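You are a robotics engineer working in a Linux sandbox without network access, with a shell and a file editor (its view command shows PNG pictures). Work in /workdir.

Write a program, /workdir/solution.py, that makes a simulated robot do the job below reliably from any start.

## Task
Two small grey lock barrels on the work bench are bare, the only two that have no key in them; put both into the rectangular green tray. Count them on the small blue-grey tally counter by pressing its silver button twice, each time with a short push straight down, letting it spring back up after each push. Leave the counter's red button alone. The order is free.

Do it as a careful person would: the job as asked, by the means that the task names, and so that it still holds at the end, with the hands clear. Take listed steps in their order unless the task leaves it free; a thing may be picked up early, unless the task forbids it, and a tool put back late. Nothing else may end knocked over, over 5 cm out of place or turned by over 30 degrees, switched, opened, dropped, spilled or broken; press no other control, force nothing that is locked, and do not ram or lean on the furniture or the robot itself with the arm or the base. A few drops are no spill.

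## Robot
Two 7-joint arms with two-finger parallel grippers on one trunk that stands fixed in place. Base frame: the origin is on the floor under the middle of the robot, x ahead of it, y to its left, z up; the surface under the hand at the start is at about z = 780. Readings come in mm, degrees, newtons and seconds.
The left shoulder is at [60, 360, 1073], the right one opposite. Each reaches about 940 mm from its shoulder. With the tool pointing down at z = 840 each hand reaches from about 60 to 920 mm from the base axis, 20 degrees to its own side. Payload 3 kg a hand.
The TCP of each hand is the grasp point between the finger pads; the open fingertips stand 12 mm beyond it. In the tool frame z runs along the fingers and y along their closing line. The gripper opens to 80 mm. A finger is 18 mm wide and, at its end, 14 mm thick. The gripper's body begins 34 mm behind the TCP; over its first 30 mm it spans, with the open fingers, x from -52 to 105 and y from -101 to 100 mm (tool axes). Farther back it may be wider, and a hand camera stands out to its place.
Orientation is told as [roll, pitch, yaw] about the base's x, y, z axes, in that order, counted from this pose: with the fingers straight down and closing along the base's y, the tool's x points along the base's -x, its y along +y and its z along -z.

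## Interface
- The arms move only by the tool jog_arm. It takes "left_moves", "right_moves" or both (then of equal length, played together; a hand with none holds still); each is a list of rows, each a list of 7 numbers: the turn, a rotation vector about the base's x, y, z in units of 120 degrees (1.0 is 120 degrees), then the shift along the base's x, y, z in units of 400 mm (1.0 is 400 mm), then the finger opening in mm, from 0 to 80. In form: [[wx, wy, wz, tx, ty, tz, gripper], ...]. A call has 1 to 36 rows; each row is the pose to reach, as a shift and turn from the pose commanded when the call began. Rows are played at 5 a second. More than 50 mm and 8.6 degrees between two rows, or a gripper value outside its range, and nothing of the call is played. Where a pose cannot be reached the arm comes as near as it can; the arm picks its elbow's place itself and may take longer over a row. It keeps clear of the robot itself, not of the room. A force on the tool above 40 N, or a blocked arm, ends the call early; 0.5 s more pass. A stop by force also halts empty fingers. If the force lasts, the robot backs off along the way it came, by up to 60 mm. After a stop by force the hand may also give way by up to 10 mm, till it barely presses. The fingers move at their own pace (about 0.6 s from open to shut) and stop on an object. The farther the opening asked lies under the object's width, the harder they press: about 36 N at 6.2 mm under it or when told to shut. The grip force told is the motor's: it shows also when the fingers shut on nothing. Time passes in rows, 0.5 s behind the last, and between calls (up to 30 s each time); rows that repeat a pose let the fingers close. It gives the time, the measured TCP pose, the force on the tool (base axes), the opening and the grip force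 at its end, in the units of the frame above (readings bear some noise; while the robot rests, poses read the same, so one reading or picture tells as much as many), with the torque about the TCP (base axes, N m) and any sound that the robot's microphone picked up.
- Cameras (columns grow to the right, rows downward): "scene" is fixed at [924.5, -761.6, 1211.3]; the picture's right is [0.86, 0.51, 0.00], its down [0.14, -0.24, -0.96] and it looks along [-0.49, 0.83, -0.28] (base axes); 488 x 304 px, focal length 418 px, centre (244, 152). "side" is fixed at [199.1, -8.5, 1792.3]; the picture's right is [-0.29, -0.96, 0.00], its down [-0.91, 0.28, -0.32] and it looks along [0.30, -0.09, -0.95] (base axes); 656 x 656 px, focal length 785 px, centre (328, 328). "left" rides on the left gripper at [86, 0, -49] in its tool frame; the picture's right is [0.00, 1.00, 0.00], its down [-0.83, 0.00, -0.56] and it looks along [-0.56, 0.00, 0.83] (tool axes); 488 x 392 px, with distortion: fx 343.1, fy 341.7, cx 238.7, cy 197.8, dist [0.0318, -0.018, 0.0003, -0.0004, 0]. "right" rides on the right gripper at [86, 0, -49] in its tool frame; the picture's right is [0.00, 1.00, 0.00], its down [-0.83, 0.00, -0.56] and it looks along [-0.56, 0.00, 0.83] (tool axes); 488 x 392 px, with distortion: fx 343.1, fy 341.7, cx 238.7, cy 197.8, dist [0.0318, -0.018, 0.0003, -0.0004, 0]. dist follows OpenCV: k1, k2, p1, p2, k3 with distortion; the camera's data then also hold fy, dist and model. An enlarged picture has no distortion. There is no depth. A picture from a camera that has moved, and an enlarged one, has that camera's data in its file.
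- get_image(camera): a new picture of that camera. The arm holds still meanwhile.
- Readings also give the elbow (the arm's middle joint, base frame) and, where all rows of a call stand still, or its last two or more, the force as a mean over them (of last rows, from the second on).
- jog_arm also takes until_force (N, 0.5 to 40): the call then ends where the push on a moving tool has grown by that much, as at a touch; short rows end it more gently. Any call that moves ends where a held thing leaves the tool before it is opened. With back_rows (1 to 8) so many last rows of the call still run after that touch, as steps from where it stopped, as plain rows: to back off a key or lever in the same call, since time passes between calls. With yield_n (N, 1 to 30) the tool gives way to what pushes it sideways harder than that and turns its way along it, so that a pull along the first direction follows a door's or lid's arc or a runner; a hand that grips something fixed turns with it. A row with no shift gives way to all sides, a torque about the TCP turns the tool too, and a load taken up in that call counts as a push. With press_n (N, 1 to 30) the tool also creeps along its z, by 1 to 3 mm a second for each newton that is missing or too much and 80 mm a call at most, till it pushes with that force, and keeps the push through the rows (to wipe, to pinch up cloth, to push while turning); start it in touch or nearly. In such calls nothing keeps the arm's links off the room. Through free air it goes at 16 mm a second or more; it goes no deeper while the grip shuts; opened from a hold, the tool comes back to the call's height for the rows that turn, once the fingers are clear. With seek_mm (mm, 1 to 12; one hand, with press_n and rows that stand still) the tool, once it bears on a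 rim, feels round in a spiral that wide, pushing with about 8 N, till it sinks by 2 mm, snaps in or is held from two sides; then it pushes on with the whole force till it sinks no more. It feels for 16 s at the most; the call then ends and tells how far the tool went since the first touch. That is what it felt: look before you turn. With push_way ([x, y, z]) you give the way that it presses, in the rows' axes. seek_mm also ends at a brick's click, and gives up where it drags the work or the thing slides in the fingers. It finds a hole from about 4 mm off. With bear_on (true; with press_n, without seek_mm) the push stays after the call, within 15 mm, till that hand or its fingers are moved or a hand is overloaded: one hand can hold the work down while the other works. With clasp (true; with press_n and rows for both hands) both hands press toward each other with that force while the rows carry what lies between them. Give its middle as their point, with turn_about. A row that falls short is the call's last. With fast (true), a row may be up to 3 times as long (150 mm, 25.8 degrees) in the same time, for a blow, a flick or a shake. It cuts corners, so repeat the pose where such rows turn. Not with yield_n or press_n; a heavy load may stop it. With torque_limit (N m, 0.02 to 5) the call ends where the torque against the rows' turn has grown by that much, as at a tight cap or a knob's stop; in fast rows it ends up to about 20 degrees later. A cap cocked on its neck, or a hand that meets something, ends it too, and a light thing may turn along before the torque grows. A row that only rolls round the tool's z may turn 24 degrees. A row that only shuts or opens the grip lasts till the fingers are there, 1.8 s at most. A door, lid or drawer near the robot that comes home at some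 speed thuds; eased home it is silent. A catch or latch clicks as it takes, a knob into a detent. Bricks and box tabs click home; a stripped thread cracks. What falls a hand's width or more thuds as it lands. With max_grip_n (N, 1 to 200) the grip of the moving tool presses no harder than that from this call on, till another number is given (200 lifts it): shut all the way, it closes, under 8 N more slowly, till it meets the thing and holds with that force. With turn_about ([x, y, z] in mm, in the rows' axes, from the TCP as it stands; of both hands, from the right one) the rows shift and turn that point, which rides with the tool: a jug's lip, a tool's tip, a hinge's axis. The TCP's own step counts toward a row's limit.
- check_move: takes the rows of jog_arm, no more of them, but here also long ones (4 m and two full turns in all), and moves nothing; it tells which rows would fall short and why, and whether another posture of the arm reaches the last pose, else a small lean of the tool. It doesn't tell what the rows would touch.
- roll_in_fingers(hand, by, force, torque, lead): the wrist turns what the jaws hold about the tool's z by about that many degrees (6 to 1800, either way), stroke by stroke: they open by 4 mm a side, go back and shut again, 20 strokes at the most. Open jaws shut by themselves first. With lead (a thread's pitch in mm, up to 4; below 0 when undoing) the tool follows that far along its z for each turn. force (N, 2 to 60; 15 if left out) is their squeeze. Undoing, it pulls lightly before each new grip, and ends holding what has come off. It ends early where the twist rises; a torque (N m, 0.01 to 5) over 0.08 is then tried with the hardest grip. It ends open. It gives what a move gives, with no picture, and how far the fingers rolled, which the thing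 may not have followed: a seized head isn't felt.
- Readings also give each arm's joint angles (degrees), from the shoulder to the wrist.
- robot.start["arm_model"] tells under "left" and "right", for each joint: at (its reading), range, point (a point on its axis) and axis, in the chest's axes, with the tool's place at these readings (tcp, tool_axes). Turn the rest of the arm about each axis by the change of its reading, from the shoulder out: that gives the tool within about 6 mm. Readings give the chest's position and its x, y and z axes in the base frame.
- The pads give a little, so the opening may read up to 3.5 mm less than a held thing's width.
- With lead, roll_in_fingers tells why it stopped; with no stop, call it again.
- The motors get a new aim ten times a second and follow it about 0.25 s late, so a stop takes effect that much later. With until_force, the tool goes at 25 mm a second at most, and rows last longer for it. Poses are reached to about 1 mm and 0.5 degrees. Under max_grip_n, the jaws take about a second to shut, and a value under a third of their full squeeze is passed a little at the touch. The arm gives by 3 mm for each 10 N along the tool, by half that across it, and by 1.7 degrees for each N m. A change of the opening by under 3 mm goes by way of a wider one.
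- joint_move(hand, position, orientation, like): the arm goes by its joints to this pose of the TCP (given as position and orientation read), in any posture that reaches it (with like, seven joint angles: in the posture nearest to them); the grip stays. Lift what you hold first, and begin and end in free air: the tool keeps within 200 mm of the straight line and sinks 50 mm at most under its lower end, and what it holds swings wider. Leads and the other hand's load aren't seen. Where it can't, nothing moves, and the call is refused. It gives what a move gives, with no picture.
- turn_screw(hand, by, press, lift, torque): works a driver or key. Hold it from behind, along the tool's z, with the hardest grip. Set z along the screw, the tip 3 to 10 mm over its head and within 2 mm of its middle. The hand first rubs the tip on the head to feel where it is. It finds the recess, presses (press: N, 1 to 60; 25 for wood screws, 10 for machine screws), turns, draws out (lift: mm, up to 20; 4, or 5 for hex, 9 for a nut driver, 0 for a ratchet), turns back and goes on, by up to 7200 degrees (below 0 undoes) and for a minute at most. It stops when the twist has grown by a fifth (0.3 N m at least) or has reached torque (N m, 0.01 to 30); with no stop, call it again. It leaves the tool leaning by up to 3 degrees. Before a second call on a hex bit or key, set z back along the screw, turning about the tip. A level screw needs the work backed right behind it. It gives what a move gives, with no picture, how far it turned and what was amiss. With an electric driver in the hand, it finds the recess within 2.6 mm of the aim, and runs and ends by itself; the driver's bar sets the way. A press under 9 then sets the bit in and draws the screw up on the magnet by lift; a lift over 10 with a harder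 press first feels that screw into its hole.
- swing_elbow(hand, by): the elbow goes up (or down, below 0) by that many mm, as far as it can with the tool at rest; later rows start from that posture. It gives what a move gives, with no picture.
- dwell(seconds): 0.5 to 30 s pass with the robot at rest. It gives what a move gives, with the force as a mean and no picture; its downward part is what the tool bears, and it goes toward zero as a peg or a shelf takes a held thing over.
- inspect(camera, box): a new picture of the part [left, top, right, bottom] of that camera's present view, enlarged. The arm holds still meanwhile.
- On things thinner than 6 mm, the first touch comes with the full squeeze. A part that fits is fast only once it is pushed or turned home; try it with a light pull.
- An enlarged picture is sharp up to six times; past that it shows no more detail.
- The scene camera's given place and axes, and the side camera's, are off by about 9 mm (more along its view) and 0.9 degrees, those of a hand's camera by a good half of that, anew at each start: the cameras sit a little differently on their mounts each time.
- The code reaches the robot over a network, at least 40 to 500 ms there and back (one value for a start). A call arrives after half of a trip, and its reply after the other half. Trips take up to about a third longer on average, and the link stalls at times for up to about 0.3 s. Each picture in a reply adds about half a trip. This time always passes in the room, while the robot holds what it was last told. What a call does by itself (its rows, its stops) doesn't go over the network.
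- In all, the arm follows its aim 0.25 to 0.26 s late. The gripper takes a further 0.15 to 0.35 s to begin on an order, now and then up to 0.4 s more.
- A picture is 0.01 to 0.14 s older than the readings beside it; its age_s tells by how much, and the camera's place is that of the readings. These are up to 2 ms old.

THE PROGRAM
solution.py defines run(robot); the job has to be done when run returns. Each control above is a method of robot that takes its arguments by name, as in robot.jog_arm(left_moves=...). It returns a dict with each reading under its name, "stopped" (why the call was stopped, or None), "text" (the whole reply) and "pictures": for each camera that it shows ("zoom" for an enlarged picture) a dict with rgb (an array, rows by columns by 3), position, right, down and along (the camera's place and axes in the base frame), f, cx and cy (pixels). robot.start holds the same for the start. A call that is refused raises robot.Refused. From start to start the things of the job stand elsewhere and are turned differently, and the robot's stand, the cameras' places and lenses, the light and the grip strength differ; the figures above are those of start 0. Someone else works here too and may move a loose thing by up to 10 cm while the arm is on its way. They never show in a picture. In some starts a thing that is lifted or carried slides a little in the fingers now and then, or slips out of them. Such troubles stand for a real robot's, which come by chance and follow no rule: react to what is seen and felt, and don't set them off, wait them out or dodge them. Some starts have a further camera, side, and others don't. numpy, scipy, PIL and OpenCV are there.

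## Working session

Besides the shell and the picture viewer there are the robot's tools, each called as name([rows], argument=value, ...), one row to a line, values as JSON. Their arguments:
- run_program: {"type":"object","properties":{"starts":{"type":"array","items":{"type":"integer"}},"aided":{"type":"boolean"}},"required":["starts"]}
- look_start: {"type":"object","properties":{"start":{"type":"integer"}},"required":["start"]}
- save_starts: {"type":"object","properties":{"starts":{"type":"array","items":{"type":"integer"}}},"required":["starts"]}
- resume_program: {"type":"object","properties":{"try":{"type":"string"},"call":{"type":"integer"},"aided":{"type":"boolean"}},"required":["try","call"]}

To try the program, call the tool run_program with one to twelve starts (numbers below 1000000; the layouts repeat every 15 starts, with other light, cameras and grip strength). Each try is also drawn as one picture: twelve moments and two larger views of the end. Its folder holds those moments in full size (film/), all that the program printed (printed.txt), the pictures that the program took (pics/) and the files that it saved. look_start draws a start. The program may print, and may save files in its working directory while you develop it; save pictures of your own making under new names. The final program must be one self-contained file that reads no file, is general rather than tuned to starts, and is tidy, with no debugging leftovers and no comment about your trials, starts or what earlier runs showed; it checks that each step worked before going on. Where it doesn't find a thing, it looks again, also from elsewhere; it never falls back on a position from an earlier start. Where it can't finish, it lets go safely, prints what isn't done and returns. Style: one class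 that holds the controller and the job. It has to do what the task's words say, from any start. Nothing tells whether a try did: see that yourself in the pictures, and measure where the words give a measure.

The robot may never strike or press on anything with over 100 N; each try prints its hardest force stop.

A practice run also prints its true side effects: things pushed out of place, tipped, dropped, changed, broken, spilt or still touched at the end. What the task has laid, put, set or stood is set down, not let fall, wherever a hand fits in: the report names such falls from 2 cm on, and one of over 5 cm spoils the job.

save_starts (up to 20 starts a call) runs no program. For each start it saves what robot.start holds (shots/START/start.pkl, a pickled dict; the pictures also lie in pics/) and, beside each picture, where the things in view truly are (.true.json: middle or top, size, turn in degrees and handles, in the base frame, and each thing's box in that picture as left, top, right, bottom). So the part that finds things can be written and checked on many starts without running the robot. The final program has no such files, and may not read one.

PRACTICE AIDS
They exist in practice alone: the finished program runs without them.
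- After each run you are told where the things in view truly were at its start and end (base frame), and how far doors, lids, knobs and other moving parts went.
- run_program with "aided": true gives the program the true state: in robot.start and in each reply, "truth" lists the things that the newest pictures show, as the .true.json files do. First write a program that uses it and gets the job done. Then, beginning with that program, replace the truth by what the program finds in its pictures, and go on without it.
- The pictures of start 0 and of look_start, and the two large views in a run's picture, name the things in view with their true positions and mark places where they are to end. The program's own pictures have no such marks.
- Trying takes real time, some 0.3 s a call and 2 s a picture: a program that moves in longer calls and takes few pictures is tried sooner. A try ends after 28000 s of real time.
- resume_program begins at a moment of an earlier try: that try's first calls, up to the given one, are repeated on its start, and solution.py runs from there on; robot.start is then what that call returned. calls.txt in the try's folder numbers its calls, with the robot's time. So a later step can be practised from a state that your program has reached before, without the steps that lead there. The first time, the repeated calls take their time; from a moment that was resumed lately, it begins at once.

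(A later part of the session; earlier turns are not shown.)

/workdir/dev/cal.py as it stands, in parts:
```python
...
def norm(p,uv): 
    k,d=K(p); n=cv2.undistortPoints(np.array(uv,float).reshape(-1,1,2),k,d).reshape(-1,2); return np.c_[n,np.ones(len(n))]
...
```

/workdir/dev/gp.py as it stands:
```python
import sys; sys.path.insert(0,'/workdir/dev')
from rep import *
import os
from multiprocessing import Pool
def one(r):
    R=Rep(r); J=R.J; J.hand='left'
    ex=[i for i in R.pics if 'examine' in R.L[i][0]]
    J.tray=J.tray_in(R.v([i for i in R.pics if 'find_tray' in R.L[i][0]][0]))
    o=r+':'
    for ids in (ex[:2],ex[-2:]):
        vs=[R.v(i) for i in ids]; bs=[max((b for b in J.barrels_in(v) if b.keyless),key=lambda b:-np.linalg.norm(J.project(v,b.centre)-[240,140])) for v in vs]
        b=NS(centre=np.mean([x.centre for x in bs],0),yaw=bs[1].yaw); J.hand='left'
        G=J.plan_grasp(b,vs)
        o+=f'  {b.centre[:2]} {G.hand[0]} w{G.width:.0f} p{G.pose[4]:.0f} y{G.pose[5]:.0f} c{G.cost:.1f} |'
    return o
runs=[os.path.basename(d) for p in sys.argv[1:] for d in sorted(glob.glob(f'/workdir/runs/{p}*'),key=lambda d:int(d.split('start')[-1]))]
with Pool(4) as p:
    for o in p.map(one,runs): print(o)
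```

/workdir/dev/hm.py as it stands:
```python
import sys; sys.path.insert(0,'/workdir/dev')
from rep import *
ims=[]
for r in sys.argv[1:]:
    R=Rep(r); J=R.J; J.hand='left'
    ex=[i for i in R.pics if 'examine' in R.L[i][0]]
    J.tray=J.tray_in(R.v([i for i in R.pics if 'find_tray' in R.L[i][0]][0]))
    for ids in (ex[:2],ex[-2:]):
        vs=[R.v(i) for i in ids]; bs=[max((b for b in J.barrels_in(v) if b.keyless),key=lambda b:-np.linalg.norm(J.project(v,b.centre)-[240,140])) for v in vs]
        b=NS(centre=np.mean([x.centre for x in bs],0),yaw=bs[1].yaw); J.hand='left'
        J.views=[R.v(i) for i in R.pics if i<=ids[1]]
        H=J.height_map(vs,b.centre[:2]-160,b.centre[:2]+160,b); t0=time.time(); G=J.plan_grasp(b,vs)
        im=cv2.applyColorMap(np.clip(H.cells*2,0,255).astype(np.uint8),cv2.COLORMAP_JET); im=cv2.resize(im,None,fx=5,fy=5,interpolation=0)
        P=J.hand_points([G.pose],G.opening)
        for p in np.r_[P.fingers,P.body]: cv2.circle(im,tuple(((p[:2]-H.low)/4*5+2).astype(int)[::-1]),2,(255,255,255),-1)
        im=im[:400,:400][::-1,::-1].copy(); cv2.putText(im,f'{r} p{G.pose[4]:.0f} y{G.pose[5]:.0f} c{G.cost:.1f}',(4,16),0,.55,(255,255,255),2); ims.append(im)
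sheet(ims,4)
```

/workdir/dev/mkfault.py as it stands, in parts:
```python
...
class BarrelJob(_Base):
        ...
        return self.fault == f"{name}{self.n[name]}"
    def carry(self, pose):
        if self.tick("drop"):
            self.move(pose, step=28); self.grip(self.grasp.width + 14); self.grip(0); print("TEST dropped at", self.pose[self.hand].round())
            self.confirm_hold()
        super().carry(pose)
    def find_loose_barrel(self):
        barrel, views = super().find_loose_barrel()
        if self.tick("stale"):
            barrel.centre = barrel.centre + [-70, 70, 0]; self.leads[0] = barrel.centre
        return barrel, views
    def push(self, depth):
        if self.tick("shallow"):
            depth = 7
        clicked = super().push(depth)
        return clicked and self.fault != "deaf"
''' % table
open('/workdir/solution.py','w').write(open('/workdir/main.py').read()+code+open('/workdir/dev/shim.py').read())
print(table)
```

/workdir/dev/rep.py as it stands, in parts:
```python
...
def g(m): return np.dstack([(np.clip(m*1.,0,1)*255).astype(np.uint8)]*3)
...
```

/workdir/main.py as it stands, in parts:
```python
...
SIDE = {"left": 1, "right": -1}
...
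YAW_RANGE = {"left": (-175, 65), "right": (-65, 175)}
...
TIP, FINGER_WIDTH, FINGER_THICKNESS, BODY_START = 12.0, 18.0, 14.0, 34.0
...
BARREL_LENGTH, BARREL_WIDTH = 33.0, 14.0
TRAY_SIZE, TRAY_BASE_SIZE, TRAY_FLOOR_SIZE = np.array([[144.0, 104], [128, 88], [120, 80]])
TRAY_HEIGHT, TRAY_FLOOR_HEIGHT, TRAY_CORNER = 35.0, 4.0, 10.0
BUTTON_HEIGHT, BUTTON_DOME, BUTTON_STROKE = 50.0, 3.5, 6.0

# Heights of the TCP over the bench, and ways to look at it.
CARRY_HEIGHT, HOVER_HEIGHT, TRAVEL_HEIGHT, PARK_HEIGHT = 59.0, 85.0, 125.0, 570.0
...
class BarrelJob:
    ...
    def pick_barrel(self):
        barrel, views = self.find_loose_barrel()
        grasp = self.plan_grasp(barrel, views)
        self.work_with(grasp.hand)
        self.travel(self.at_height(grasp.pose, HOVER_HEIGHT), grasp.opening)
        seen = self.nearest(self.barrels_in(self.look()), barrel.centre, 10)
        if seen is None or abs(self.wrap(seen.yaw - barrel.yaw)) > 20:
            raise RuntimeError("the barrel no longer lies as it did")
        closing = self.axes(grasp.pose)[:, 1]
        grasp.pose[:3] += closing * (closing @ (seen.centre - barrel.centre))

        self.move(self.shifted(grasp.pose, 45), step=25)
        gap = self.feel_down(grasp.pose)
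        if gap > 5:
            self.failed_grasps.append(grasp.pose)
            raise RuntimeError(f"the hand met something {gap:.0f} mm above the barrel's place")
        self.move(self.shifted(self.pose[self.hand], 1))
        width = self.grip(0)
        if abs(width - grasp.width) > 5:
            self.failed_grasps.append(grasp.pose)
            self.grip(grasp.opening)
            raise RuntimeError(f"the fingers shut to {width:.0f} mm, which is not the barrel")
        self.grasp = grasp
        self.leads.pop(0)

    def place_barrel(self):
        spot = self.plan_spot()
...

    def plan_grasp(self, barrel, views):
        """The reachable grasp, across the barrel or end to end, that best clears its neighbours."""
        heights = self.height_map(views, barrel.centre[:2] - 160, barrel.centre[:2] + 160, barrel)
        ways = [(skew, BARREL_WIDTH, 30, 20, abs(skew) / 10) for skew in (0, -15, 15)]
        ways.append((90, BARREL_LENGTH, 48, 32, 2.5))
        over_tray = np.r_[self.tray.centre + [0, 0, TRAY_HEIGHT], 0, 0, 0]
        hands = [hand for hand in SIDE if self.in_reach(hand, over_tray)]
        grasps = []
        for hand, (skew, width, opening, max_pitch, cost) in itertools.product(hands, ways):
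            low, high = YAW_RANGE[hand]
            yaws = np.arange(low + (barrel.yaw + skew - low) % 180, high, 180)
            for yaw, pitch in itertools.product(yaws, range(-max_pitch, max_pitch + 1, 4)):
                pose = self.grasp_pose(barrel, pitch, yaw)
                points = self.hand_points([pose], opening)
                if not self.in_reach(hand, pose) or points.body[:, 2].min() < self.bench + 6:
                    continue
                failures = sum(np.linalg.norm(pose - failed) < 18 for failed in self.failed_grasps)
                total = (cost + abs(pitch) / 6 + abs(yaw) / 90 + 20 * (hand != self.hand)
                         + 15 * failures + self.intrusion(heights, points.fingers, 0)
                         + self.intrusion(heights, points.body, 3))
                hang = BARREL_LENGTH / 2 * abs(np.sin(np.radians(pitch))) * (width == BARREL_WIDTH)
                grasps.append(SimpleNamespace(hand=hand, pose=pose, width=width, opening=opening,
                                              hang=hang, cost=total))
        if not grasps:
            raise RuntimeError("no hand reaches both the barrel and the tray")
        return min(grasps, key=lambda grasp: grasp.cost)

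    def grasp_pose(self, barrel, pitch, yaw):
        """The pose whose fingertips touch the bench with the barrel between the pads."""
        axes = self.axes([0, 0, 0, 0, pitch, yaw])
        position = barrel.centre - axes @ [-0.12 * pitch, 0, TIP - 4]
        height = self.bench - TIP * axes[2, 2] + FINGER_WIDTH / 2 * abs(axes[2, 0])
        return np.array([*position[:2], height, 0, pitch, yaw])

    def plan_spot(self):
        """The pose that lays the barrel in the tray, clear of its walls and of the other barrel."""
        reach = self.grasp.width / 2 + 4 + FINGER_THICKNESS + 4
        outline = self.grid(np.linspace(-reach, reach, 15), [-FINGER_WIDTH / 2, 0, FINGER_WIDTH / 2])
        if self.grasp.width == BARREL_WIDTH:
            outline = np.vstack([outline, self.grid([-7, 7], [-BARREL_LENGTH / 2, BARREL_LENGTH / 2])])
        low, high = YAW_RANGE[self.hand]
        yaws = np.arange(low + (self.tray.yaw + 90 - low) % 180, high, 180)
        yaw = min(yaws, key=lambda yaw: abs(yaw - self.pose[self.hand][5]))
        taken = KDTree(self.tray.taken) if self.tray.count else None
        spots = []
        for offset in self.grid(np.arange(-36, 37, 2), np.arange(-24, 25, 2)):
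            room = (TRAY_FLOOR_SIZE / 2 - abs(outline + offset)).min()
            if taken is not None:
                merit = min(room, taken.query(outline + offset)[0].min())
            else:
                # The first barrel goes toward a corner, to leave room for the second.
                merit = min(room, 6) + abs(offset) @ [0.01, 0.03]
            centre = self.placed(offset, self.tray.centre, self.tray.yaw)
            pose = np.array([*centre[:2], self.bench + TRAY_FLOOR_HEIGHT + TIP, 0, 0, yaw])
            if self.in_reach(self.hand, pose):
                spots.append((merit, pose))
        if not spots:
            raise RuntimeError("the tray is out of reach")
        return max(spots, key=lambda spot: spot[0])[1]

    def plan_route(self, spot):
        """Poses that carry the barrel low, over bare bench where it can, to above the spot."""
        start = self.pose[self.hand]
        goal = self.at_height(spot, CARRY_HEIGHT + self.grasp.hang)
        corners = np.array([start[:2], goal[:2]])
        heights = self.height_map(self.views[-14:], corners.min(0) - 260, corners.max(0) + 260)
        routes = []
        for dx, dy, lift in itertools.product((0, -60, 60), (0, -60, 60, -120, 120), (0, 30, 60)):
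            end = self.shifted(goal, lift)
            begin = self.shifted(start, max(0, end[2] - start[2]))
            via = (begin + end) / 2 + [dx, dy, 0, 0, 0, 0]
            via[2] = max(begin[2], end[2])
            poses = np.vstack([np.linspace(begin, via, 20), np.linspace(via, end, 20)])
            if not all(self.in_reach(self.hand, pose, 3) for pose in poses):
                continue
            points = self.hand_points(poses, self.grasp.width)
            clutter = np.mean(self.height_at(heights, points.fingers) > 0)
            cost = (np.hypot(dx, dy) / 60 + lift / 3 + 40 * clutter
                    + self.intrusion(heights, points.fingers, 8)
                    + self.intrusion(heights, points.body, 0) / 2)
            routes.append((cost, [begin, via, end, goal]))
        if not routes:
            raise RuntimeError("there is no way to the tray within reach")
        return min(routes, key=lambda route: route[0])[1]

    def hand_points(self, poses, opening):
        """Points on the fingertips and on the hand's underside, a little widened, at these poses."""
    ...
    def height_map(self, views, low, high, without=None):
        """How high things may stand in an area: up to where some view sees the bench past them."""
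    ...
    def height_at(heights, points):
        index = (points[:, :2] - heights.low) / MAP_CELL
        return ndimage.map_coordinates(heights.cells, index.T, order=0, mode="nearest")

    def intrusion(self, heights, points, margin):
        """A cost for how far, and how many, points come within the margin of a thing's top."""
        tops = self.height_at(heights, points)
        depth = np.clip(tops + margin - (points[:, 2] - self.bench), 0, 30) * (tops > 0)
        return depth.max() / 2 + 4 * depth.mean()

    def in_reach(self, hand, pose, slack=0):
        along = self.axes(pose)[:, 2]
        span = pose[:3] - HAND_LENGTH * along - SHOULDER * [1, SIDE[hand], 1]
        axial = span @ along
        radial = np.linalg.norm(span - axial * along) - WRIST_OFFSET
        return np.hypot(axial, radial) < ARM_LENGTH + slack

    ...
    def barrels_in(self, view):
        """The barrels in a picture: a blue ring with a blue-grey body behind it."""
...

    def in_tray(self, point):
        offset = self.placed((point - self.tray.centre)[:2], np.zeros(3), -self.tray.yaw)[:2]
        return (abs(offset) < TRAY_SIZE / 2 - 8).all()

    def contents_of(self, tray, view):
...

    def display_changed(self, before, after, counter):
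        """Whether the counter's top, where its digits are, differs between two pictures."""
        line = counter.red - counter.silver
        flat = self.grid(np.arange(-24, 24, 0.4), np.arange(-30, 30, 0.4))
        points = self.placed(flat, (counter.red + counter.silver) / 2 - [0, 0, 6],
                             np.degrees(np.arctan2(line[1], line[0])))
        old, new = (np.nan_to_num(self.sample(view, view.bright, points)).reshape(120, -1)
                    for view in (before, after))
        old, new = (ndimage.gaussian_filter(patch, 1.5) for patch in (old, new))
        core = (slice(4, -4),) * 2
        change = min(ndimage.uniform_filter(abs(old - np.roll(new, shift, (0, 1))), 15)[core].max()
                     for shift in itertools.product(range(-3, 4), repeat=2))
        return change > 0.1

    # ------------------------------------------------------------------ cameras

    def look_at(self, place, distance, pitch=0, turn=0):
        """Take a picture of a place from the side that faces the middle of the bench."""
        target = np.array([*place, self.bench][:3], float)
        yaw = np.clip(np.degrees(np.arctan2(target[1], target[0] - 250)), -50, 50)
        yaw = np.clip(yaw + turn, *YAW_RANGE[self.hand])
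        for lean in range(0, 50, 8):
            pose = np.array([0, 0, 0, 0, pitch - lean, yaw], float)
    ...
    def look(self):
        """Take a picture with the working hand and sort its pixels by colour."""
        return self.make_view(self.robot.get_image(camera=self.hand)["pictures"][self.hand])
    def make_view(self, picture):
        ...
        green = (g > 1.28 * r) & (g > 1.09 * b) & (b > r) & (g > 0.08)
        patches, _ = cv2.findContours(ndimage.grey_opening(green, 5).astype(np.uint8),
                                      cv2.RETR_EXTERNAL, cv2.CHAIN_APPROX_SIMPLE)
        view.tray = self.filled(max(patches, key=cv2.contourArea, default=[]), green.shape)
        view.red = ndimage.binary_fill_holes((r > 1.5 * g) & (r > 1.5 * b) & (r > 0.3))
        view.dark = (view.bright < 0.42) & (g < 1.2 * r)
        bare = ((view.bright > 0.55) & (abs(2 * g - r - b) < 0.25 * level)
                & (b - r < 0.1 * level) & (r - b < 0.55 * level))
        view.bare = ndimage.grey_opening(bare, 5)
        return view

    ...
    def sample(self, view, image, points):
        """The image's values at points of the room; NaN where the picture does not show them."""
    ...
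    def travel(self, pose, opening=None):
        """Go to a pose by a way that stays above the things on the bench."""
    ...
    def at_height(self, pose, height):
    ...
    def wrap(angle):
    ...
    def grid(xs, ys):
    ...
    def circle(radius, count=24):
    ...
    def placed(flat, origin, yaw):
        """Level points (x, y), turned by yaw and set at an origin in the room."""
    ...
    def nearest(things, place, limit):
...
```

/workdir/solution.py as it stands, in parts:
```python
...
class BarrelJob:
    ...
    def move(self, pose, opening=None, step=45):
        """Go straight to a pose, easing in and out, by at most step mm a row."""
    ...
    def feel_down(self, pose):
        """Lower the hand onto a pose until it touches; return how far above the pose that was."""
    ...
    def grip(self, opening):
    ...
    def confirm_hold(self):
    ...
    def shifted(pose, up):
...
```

```bash
cd /workdir && python - <<'EOF'
s=open('main.py').read()
def rep(old,new):
    global s
    assert s.count(old)==1,(s.count(old),old)
    s=s.replace(old,new)

# display
i=s.index('    def display_changed'); j=s.index('    # ------------------------------------------------------------------ cameras')
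s=s[:i]+'''    def display_changed(self, before, after, counter):
        """Whether the counter's digits differ between two pictures, also under glare."""
        line = counter.red - counter.silver
        xs, ys = (np.arange(*span, 0.4) for span in DISPLAY_AREA)
        points = self.placed(self.grid(xs, ys), (counter.red + counter.silver) / 2 - [0, 0, 6],
                             np.degrees(np.arctan2(line[1], line[0])))
        patches = (np.nan_to_num(self.sample(view, view.bright, points)).reshape(len(xs), -1)
                   for view in (before, after))
        old, new = (ndimage.gaussian_filter(patch, 1.2) - ndimage.gaussian_filter(patch, 4)
                    for patch in patches)
        core = (slice(6, -6),) * 2
        change = min((abs(old - ndimage.shift(new, shift, order=1, mode="nearest"))[core]
                      for shift in self.grid(*[np.arange(-3, 3.1, 0.5)] * 2)), key=np.mean)
        return ndimage.uniform_filter(change, 15).max() > 0.7 * abs(old[core]).mean()

'''+s[j:]
rep('''BUTTON_HEIGHT, BUTTON_DOME, BUTTON_STROKE = 50.0, 3.5, 6.0
''','''BUTTON_HEIGHT, BUTTON_DOME, BUTTON_STROKE = 50.0, 3.5, 6.0
DISPLAY_AREA = ((-24, 24), (-40, -18))  # along and across the line from silver button to red
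''')

# hover look along the tool's axis; a grasp that cannot be confirmed is not chosen again
rep('''        self.travel(self.at_height(grasp.pose, HOVER_HEIGHT), grasp.opening)
        seen = self.nearest(self.barrels_in(self.look()), barrel.centre, 10)
        if seen is None or abs(self.wrap(seen.yaw - barrel.yaw)) > 20:
            raise RuntimeError("the barrel no longer lies as it did")
        closing = self.axes(grasp.pose)[:, 1]
        grasp.pose[:3] += closing * (closing @ (seen.centre - barrel.centre))
''','''        self.failed_grasps.append(grasp.pose)
        _, closing, along = self.axes(grasp.pose).T
        back = along / along[2] * (self.bench + HOVER_HEIGHT - grasp.pose[2])
        self.travel(grasp.pose + [*back, 0, 0, 0], grasp.opening)
        seen = self.nearest(self.barrels_in(self.look()), barrel.centre, 10)
        if seen is None or abs(self.wrap(seen.yaw - barrel.yaw)) > 20:
            raise RuntimeError("the barrel no longer lies as it did")
        grasp.pose[:3] += closing * (closing @ (seen.centre - barrel.centre))
''')
rep('''        if gap > 5:
            self.failed_grasps.append(grasp.pose)
''','''        if gap > 5:
''')
rep('''        if abs(width - grasp.width) > 5:
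            self.failed_grasps.append(grasp.pose)
''','''        if abs(width - grasp.width) > 5:
''')
rep('''        self.grasp = grasp
        self.leads.pop(0)
''','''        self.grasp = grasp
        self.failed_grasps.pop()
        self.leads.pop(0)
''')

# off-centre grasps
i=s.index('    def plan_grasp'); j=s.index('    def plan_spot')
s=s[:i]+'''    def plan_grasp(self, barrel, views):
        """The reachable grasp, across the barrel or end to end, that best clears its neighbours."""
        heights = self.height_map(views, barrel.centre[:2] - 160, barrel.centre[:2] + 160, barrel)
        over_tray = np.r_[self.tray.centre + [0, 0, TRAY_HEIGHT], 0, 0, 0]
        grasps = [grasp for hand in SIDE if self.in_reach(hand, over_tray)
                  for grasp in self.grasps_of(barrel, hand)]
        if not grasps:
            raise RuntimeError("no hand reaches both the barrel and the tray")

        def cost(grasp):
            points = self.hand_points([grasp.pose], grasp.opening)
            failures = sum(np.linalg.norm(grasp.pose - pose) < 18 for pose in self.failed_grasps)
            return (grasp.awkwardness + 20 * (grasp.hand != self.hand) + 15 * failures
                    + 100 * (points.body[:, 2].min() < self.bench + 6)
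                    + self.intrusion(heights, points.fingers, 0)
                    + self.intrusion(heights, points.body, 3))

        return min(grasps, key=cost)

    def grasps_of(self, barrel, hand):
        """Yield the grasps in reach, with the fingertips on the bench beside the barrel."""
        low, high = YAW_RANGE[hand]
        for skew, slide in [*itertools.product((0, -15, 15), (0, -8, 8)), (90, 0)]:
            endwise = skew == 90
            width, max_pitch = (BARREL_LENGTH, 32) if endwise else (BARREL_WIDTH, 20)
            overhang = 0 if endwise else BARREL_LENGTH / 2 + abs(slide)
            yaws = np.arange(low + (barrel.yaw + skew - low) % 180, high, 180)
            for yaw, pitch in itertools.product(yaws, range(-max_pitch, max_pitch + 1, 4)):
                axes = self.axes([0, 0, 0, 0, pitch, yaw])
                position = (self.placed([slide, 0], barrel.centre, barrel.yaw)
                            - axes @ [-0.12 * pitch, 0, TIP - 4])
                height = self.bench - TIP * axes[2, 2] + FINGER_WIDTH / 2 * abs(axes[2, 0])
                pose = np.array([*position[:2], height, 0, pitch, yaw])
                awkwardness = min(abs(skew), 25) / 10 + abs(slide) / 3 + abs(pitch) / 6 + abs(yaw) / 90
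                if self.in_reach(hand, pose):
                    yield SimpleNamespace(hand=hand, pose=pose, width=width, opening=width + 13,
                                          overhang=overhang, hang=overhang * abs(axes[2, 0]),
                                          awkwardness=awkwardness)

'''+s[j:]
rep('''        outline = self.grid(np.linspace(-reach, reach, 15), [-FINGER_WIDTH / 2, 0, FINGER_WIDTH / 2])
        if self.grasp.width == BARREL_WIDTH:
            outline = np.vstack([outline, self.grid([-7, 7], [-BARREL_LENGTH / 2, BARREL_LENGTH / 2])])
''','''        outline = np.vstack([self.grid(np.linspace(-1, 1, 15), [-1, 0, 1]) * [reach, FINGER_WIDTH / 2],
                             self.grid([-1, 1], [-1, 1]) * [BARREL_WIDTH / 2, self.grasp.overhang]])
''')

# route
rep('''            via[2] = max(begin[2], end[2])
''','')
rep('''            clutter = np.mean(self.height_at(heights, points.fingers) > 0)
''','''            berth = self.placed(self.circle(25, 8), poses[:, None, :3], 0).reshape(-1, 3)
            clutter = np.mean((self.height_at(heights, berth) > 0) & ~self.in_tray(berth, 30))
''')
rep('''    def in_tray(self, point):
        offset = self.placed((point - self.tray.centre)[:2], np.zeros(3), -self.tray.yaw)[:2]
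        return (abs(offset) < TRAY_SIZE / 2 - 8).all()
''','''    def in_tray(self, points, margin=-8):
        offsets = self.placed((points - self.tray.centre)[..., :2], np.zeros(3), -self.tray.yaw)
        return (abs(offsets[..., :2]) < TRAY_SIZE / 2 + margin).all(-1)
''')
rep('''        view.bare = ndimage.grey_opening(bare, 5)
''','''        view.bare = ~ndimage.binary_fill_holes(~ndimage.grey_opening(bare, 5))
''')
open('main.py','w').write(s)
EOF
sed -i 's/c{G.cost:.1f}/a{G.awkwardness:.1f}/' dev/gp.py dev/hm.py; time python dev/gp.py 007 009 010 | cut -c1-130
```

```text
007_start0:  [528.9  -6.9] l w14 p-4 y-87 a1.6 |  [785.9  85. ] l w33 p0 y-64 a3.2 |
007_start4:  [579.8 -58. ] l w14 p-4 y-91 a1.7 |  [837.7  34.6] l w33 p-20 y-62 a6.5 |
009_start7:  [528.9 -58.9] l w14 p-4 y-90 a1.7 |  [786.7  33.9] l w33 p0 y-64 a3.2 |
009_start8:  [528.9  -7.5] l w14 p-8 y-88 a2.3 |  [786.7  84.1] l w33 p0 y-55 a3.1 |
009_start9:  [528.4 -58.3] l w33 p0 y-1 a2.5 |  [785.2  34.4] l w33 p0 y-65 a3.2 |
009_start10:  [578.8  42.9] l w14 p-4 y-92 a1.7 |  [835.8 134.9] l w33 p-8 y-61 a4.5 |
009_start11:  [528.8 -57.7] l w14 p-4 y-91 a1.7 |  [785.6  34.5] l w33 p0 y-62 a3.2 |
009_start12:  [528.9  -7.4] l w14 p-8 y-87 a2.3 |  [786.4  84.5] l w33 p0 y-64 a3.2 |
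009_start13:  [529.1  -6.2] l w14 p-4 y-87 a1.6 |  [786.   85.7] l w33 p0 y-64 a3.2 |
009_start14:  [529.3  -7.1] l w14 p-4 y-88 a1.6 |  [786.7  84.7] l w33 p0 y-66 a3.2 |
010_start101:  [528.6 -57.6] l w14 p-4 y-89 a1.7 |  [786.   34.6] l w33 p0 y-62 a3.2 |
010_start202:  [529.2 -58.3] l w14 p-4 y-89 a1.7 |  [787.1  34.5] l w33 p0 y-63 a3.2 |
010_start303:  [529.1  -7. ] l w14 p-4 y-91 a1.7 |  [785.8  85.1] l w33 p0 y-62 a3.2 |
010_start404:  [528.3  -8.2] l w14 p-4 y-89 a1.7 |  [785.8  84.3] l w33 p0 y-64 a3.2 |
010_start505:  [579.6  42.1] l w14 p-4 y-90 a1.7 |  [837.7 134.2] l w33 p-8 y-55 a4.4 |
010_start606:  [528.5  -7.4] l w14 p-4 y-91 a1.7 |  [785.8  85.1] l w33 p0 y-62 a3.2 |
010_start707:  [529.   -7.1] l w14 p-4 y-88 a1.6 |  [786.4  84.5] l w33 p0 y-63 a3.2 |
010_start808:  [528.4  -7.6] l w14 p0 y-91 a1.0 |  [785.1  84.3] l w33 p0 y-63 a3.2 |
010_start909:  [528.3 -57.1] l w14 p-4 y-91 a1.7 |  [785.8  35.5] l w33 p0 y-61 a3.2 |
010_start1010:  [529.3  -8.7] l w14 p-4 y-91 a1.7 |  [786.8  83.3] l w33 p0 y-61 a3.2 |
real	0m11.450s
user	0m19.336s
sys	0m1.104s
```

```bash
cd /workdir && python - <<'EOF'
s=open('dev/mkfault.py').read()
s=s.replace('''    def carry(self, pose):
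''','''    def carry(self, pose):
        f = self.fault.split("_")
        if f[0] == "near" and self.stored == int(f[1]) and not self.n.get("did") and self.in_tray(pose[:3]):
            for p in np.linspace(self.pose[self.hand], pose, 200):
                if self.in_tray(p[:3], float(f[2])): break
            self.n["did"] = 1
            self.move(p, step=28); self.grip(self.grasp.width + 14); self.grip(0); print("TEST dropped at", self.pose[self.hand].round())
            self.confirm_hold()
        if f[0] == "reloc" and self.stored == int(f[1]) and not self.n.get("did"):
            self.n["did"] = 1; rng = np.random.default_rng(int(f[2])); g = self.grasp
            H = self.height_map(self.views, g.pose[:2] - 280, g.pose[:2] + 280); best = []
            for _ in range(1500):
                a = rng.uniform(0, 7); p = g.pose + [*(rng.uniform(50, 100) * np.array([np.cos(a), np.sin(a)])), 0, 0, 0, rng.uniform(-90, 90)]
                P = self.hand_points([p], g.opening); lo, hi = YAW_RANGE[self.hand]
                if not (lo < p[5] < hi and self.in_reach(self.hand, p, -3)) or self.intrusion(H, P.fingers, 0) + self.intrusion(H, P.body, 5) > 0: continue
                if (self.height_at(H, self.placed(self.circle(19), p[:3], 0)) > 0).any(): continue
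                best.append((np.mean(self.height_at(H, self.placed(self.circle(45), p[:3], 0)) > 0) + rng.uniform(0, .15), p))
            p = max(best, key=lambda b: b[0])[1]
            self.move(self.at_height(g.pose, 90)); self.move(self.at_height(p, 90)); self.move(self.shifted(p, 45)); self.feel_down(p); self.grip(g.width + 9)
            self.move(self.at_height(p, 125)); self.leads.insert(0, np.r_[g.pose[:2], self.bench]); self.grasp = None
            raise RuntimeError(f"TEST relocated to {p.round()}")
''')
open('dev/mkfault.py','w').write(s)
EOF
python dev/mkfault.py 1:near_0_6 2:near_1_6 3:near_0_14 5:near_1_14 6:drop6 7:reloc_0_1 8:reloc_1_2 9:reloc_1_3 10:deaf 11:reloc_0_4 12:reloc_1_5 13:reloc_0_6 >/dev/null && python -c "import ast;ast.parse(open('/workdir/solution.py').read())"; python dev/sum.py 008 | cut -c1-200
```

```text
008_start1: Gl(-4,-88)z794w13 Pz799w13 Gl(0,-58)z793w33 Pz799w32 <click> <click>
008_start2: Gl(-4,-87)z794w13 Pz798w13 Gl(0,-64)z794w32 Pz799w33 <click> <click>
008_start3: Gl(-4,-88)z794w13 Pz799w13 Gl(0,-56)z793w33 Pz797w33 <click>
008_start5: Gl(-4,-92)z794w13 Pz799w13 Gl(0,-61)z793w32 Pz797w32 <click> <click>
008_start6: Gl(-4,-92)z794w13 Pz799w13 Gl(0,-62)z794w32 Pz799w32 <click> <click>
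008_start7: Gl(-0,-74)z793w13
```

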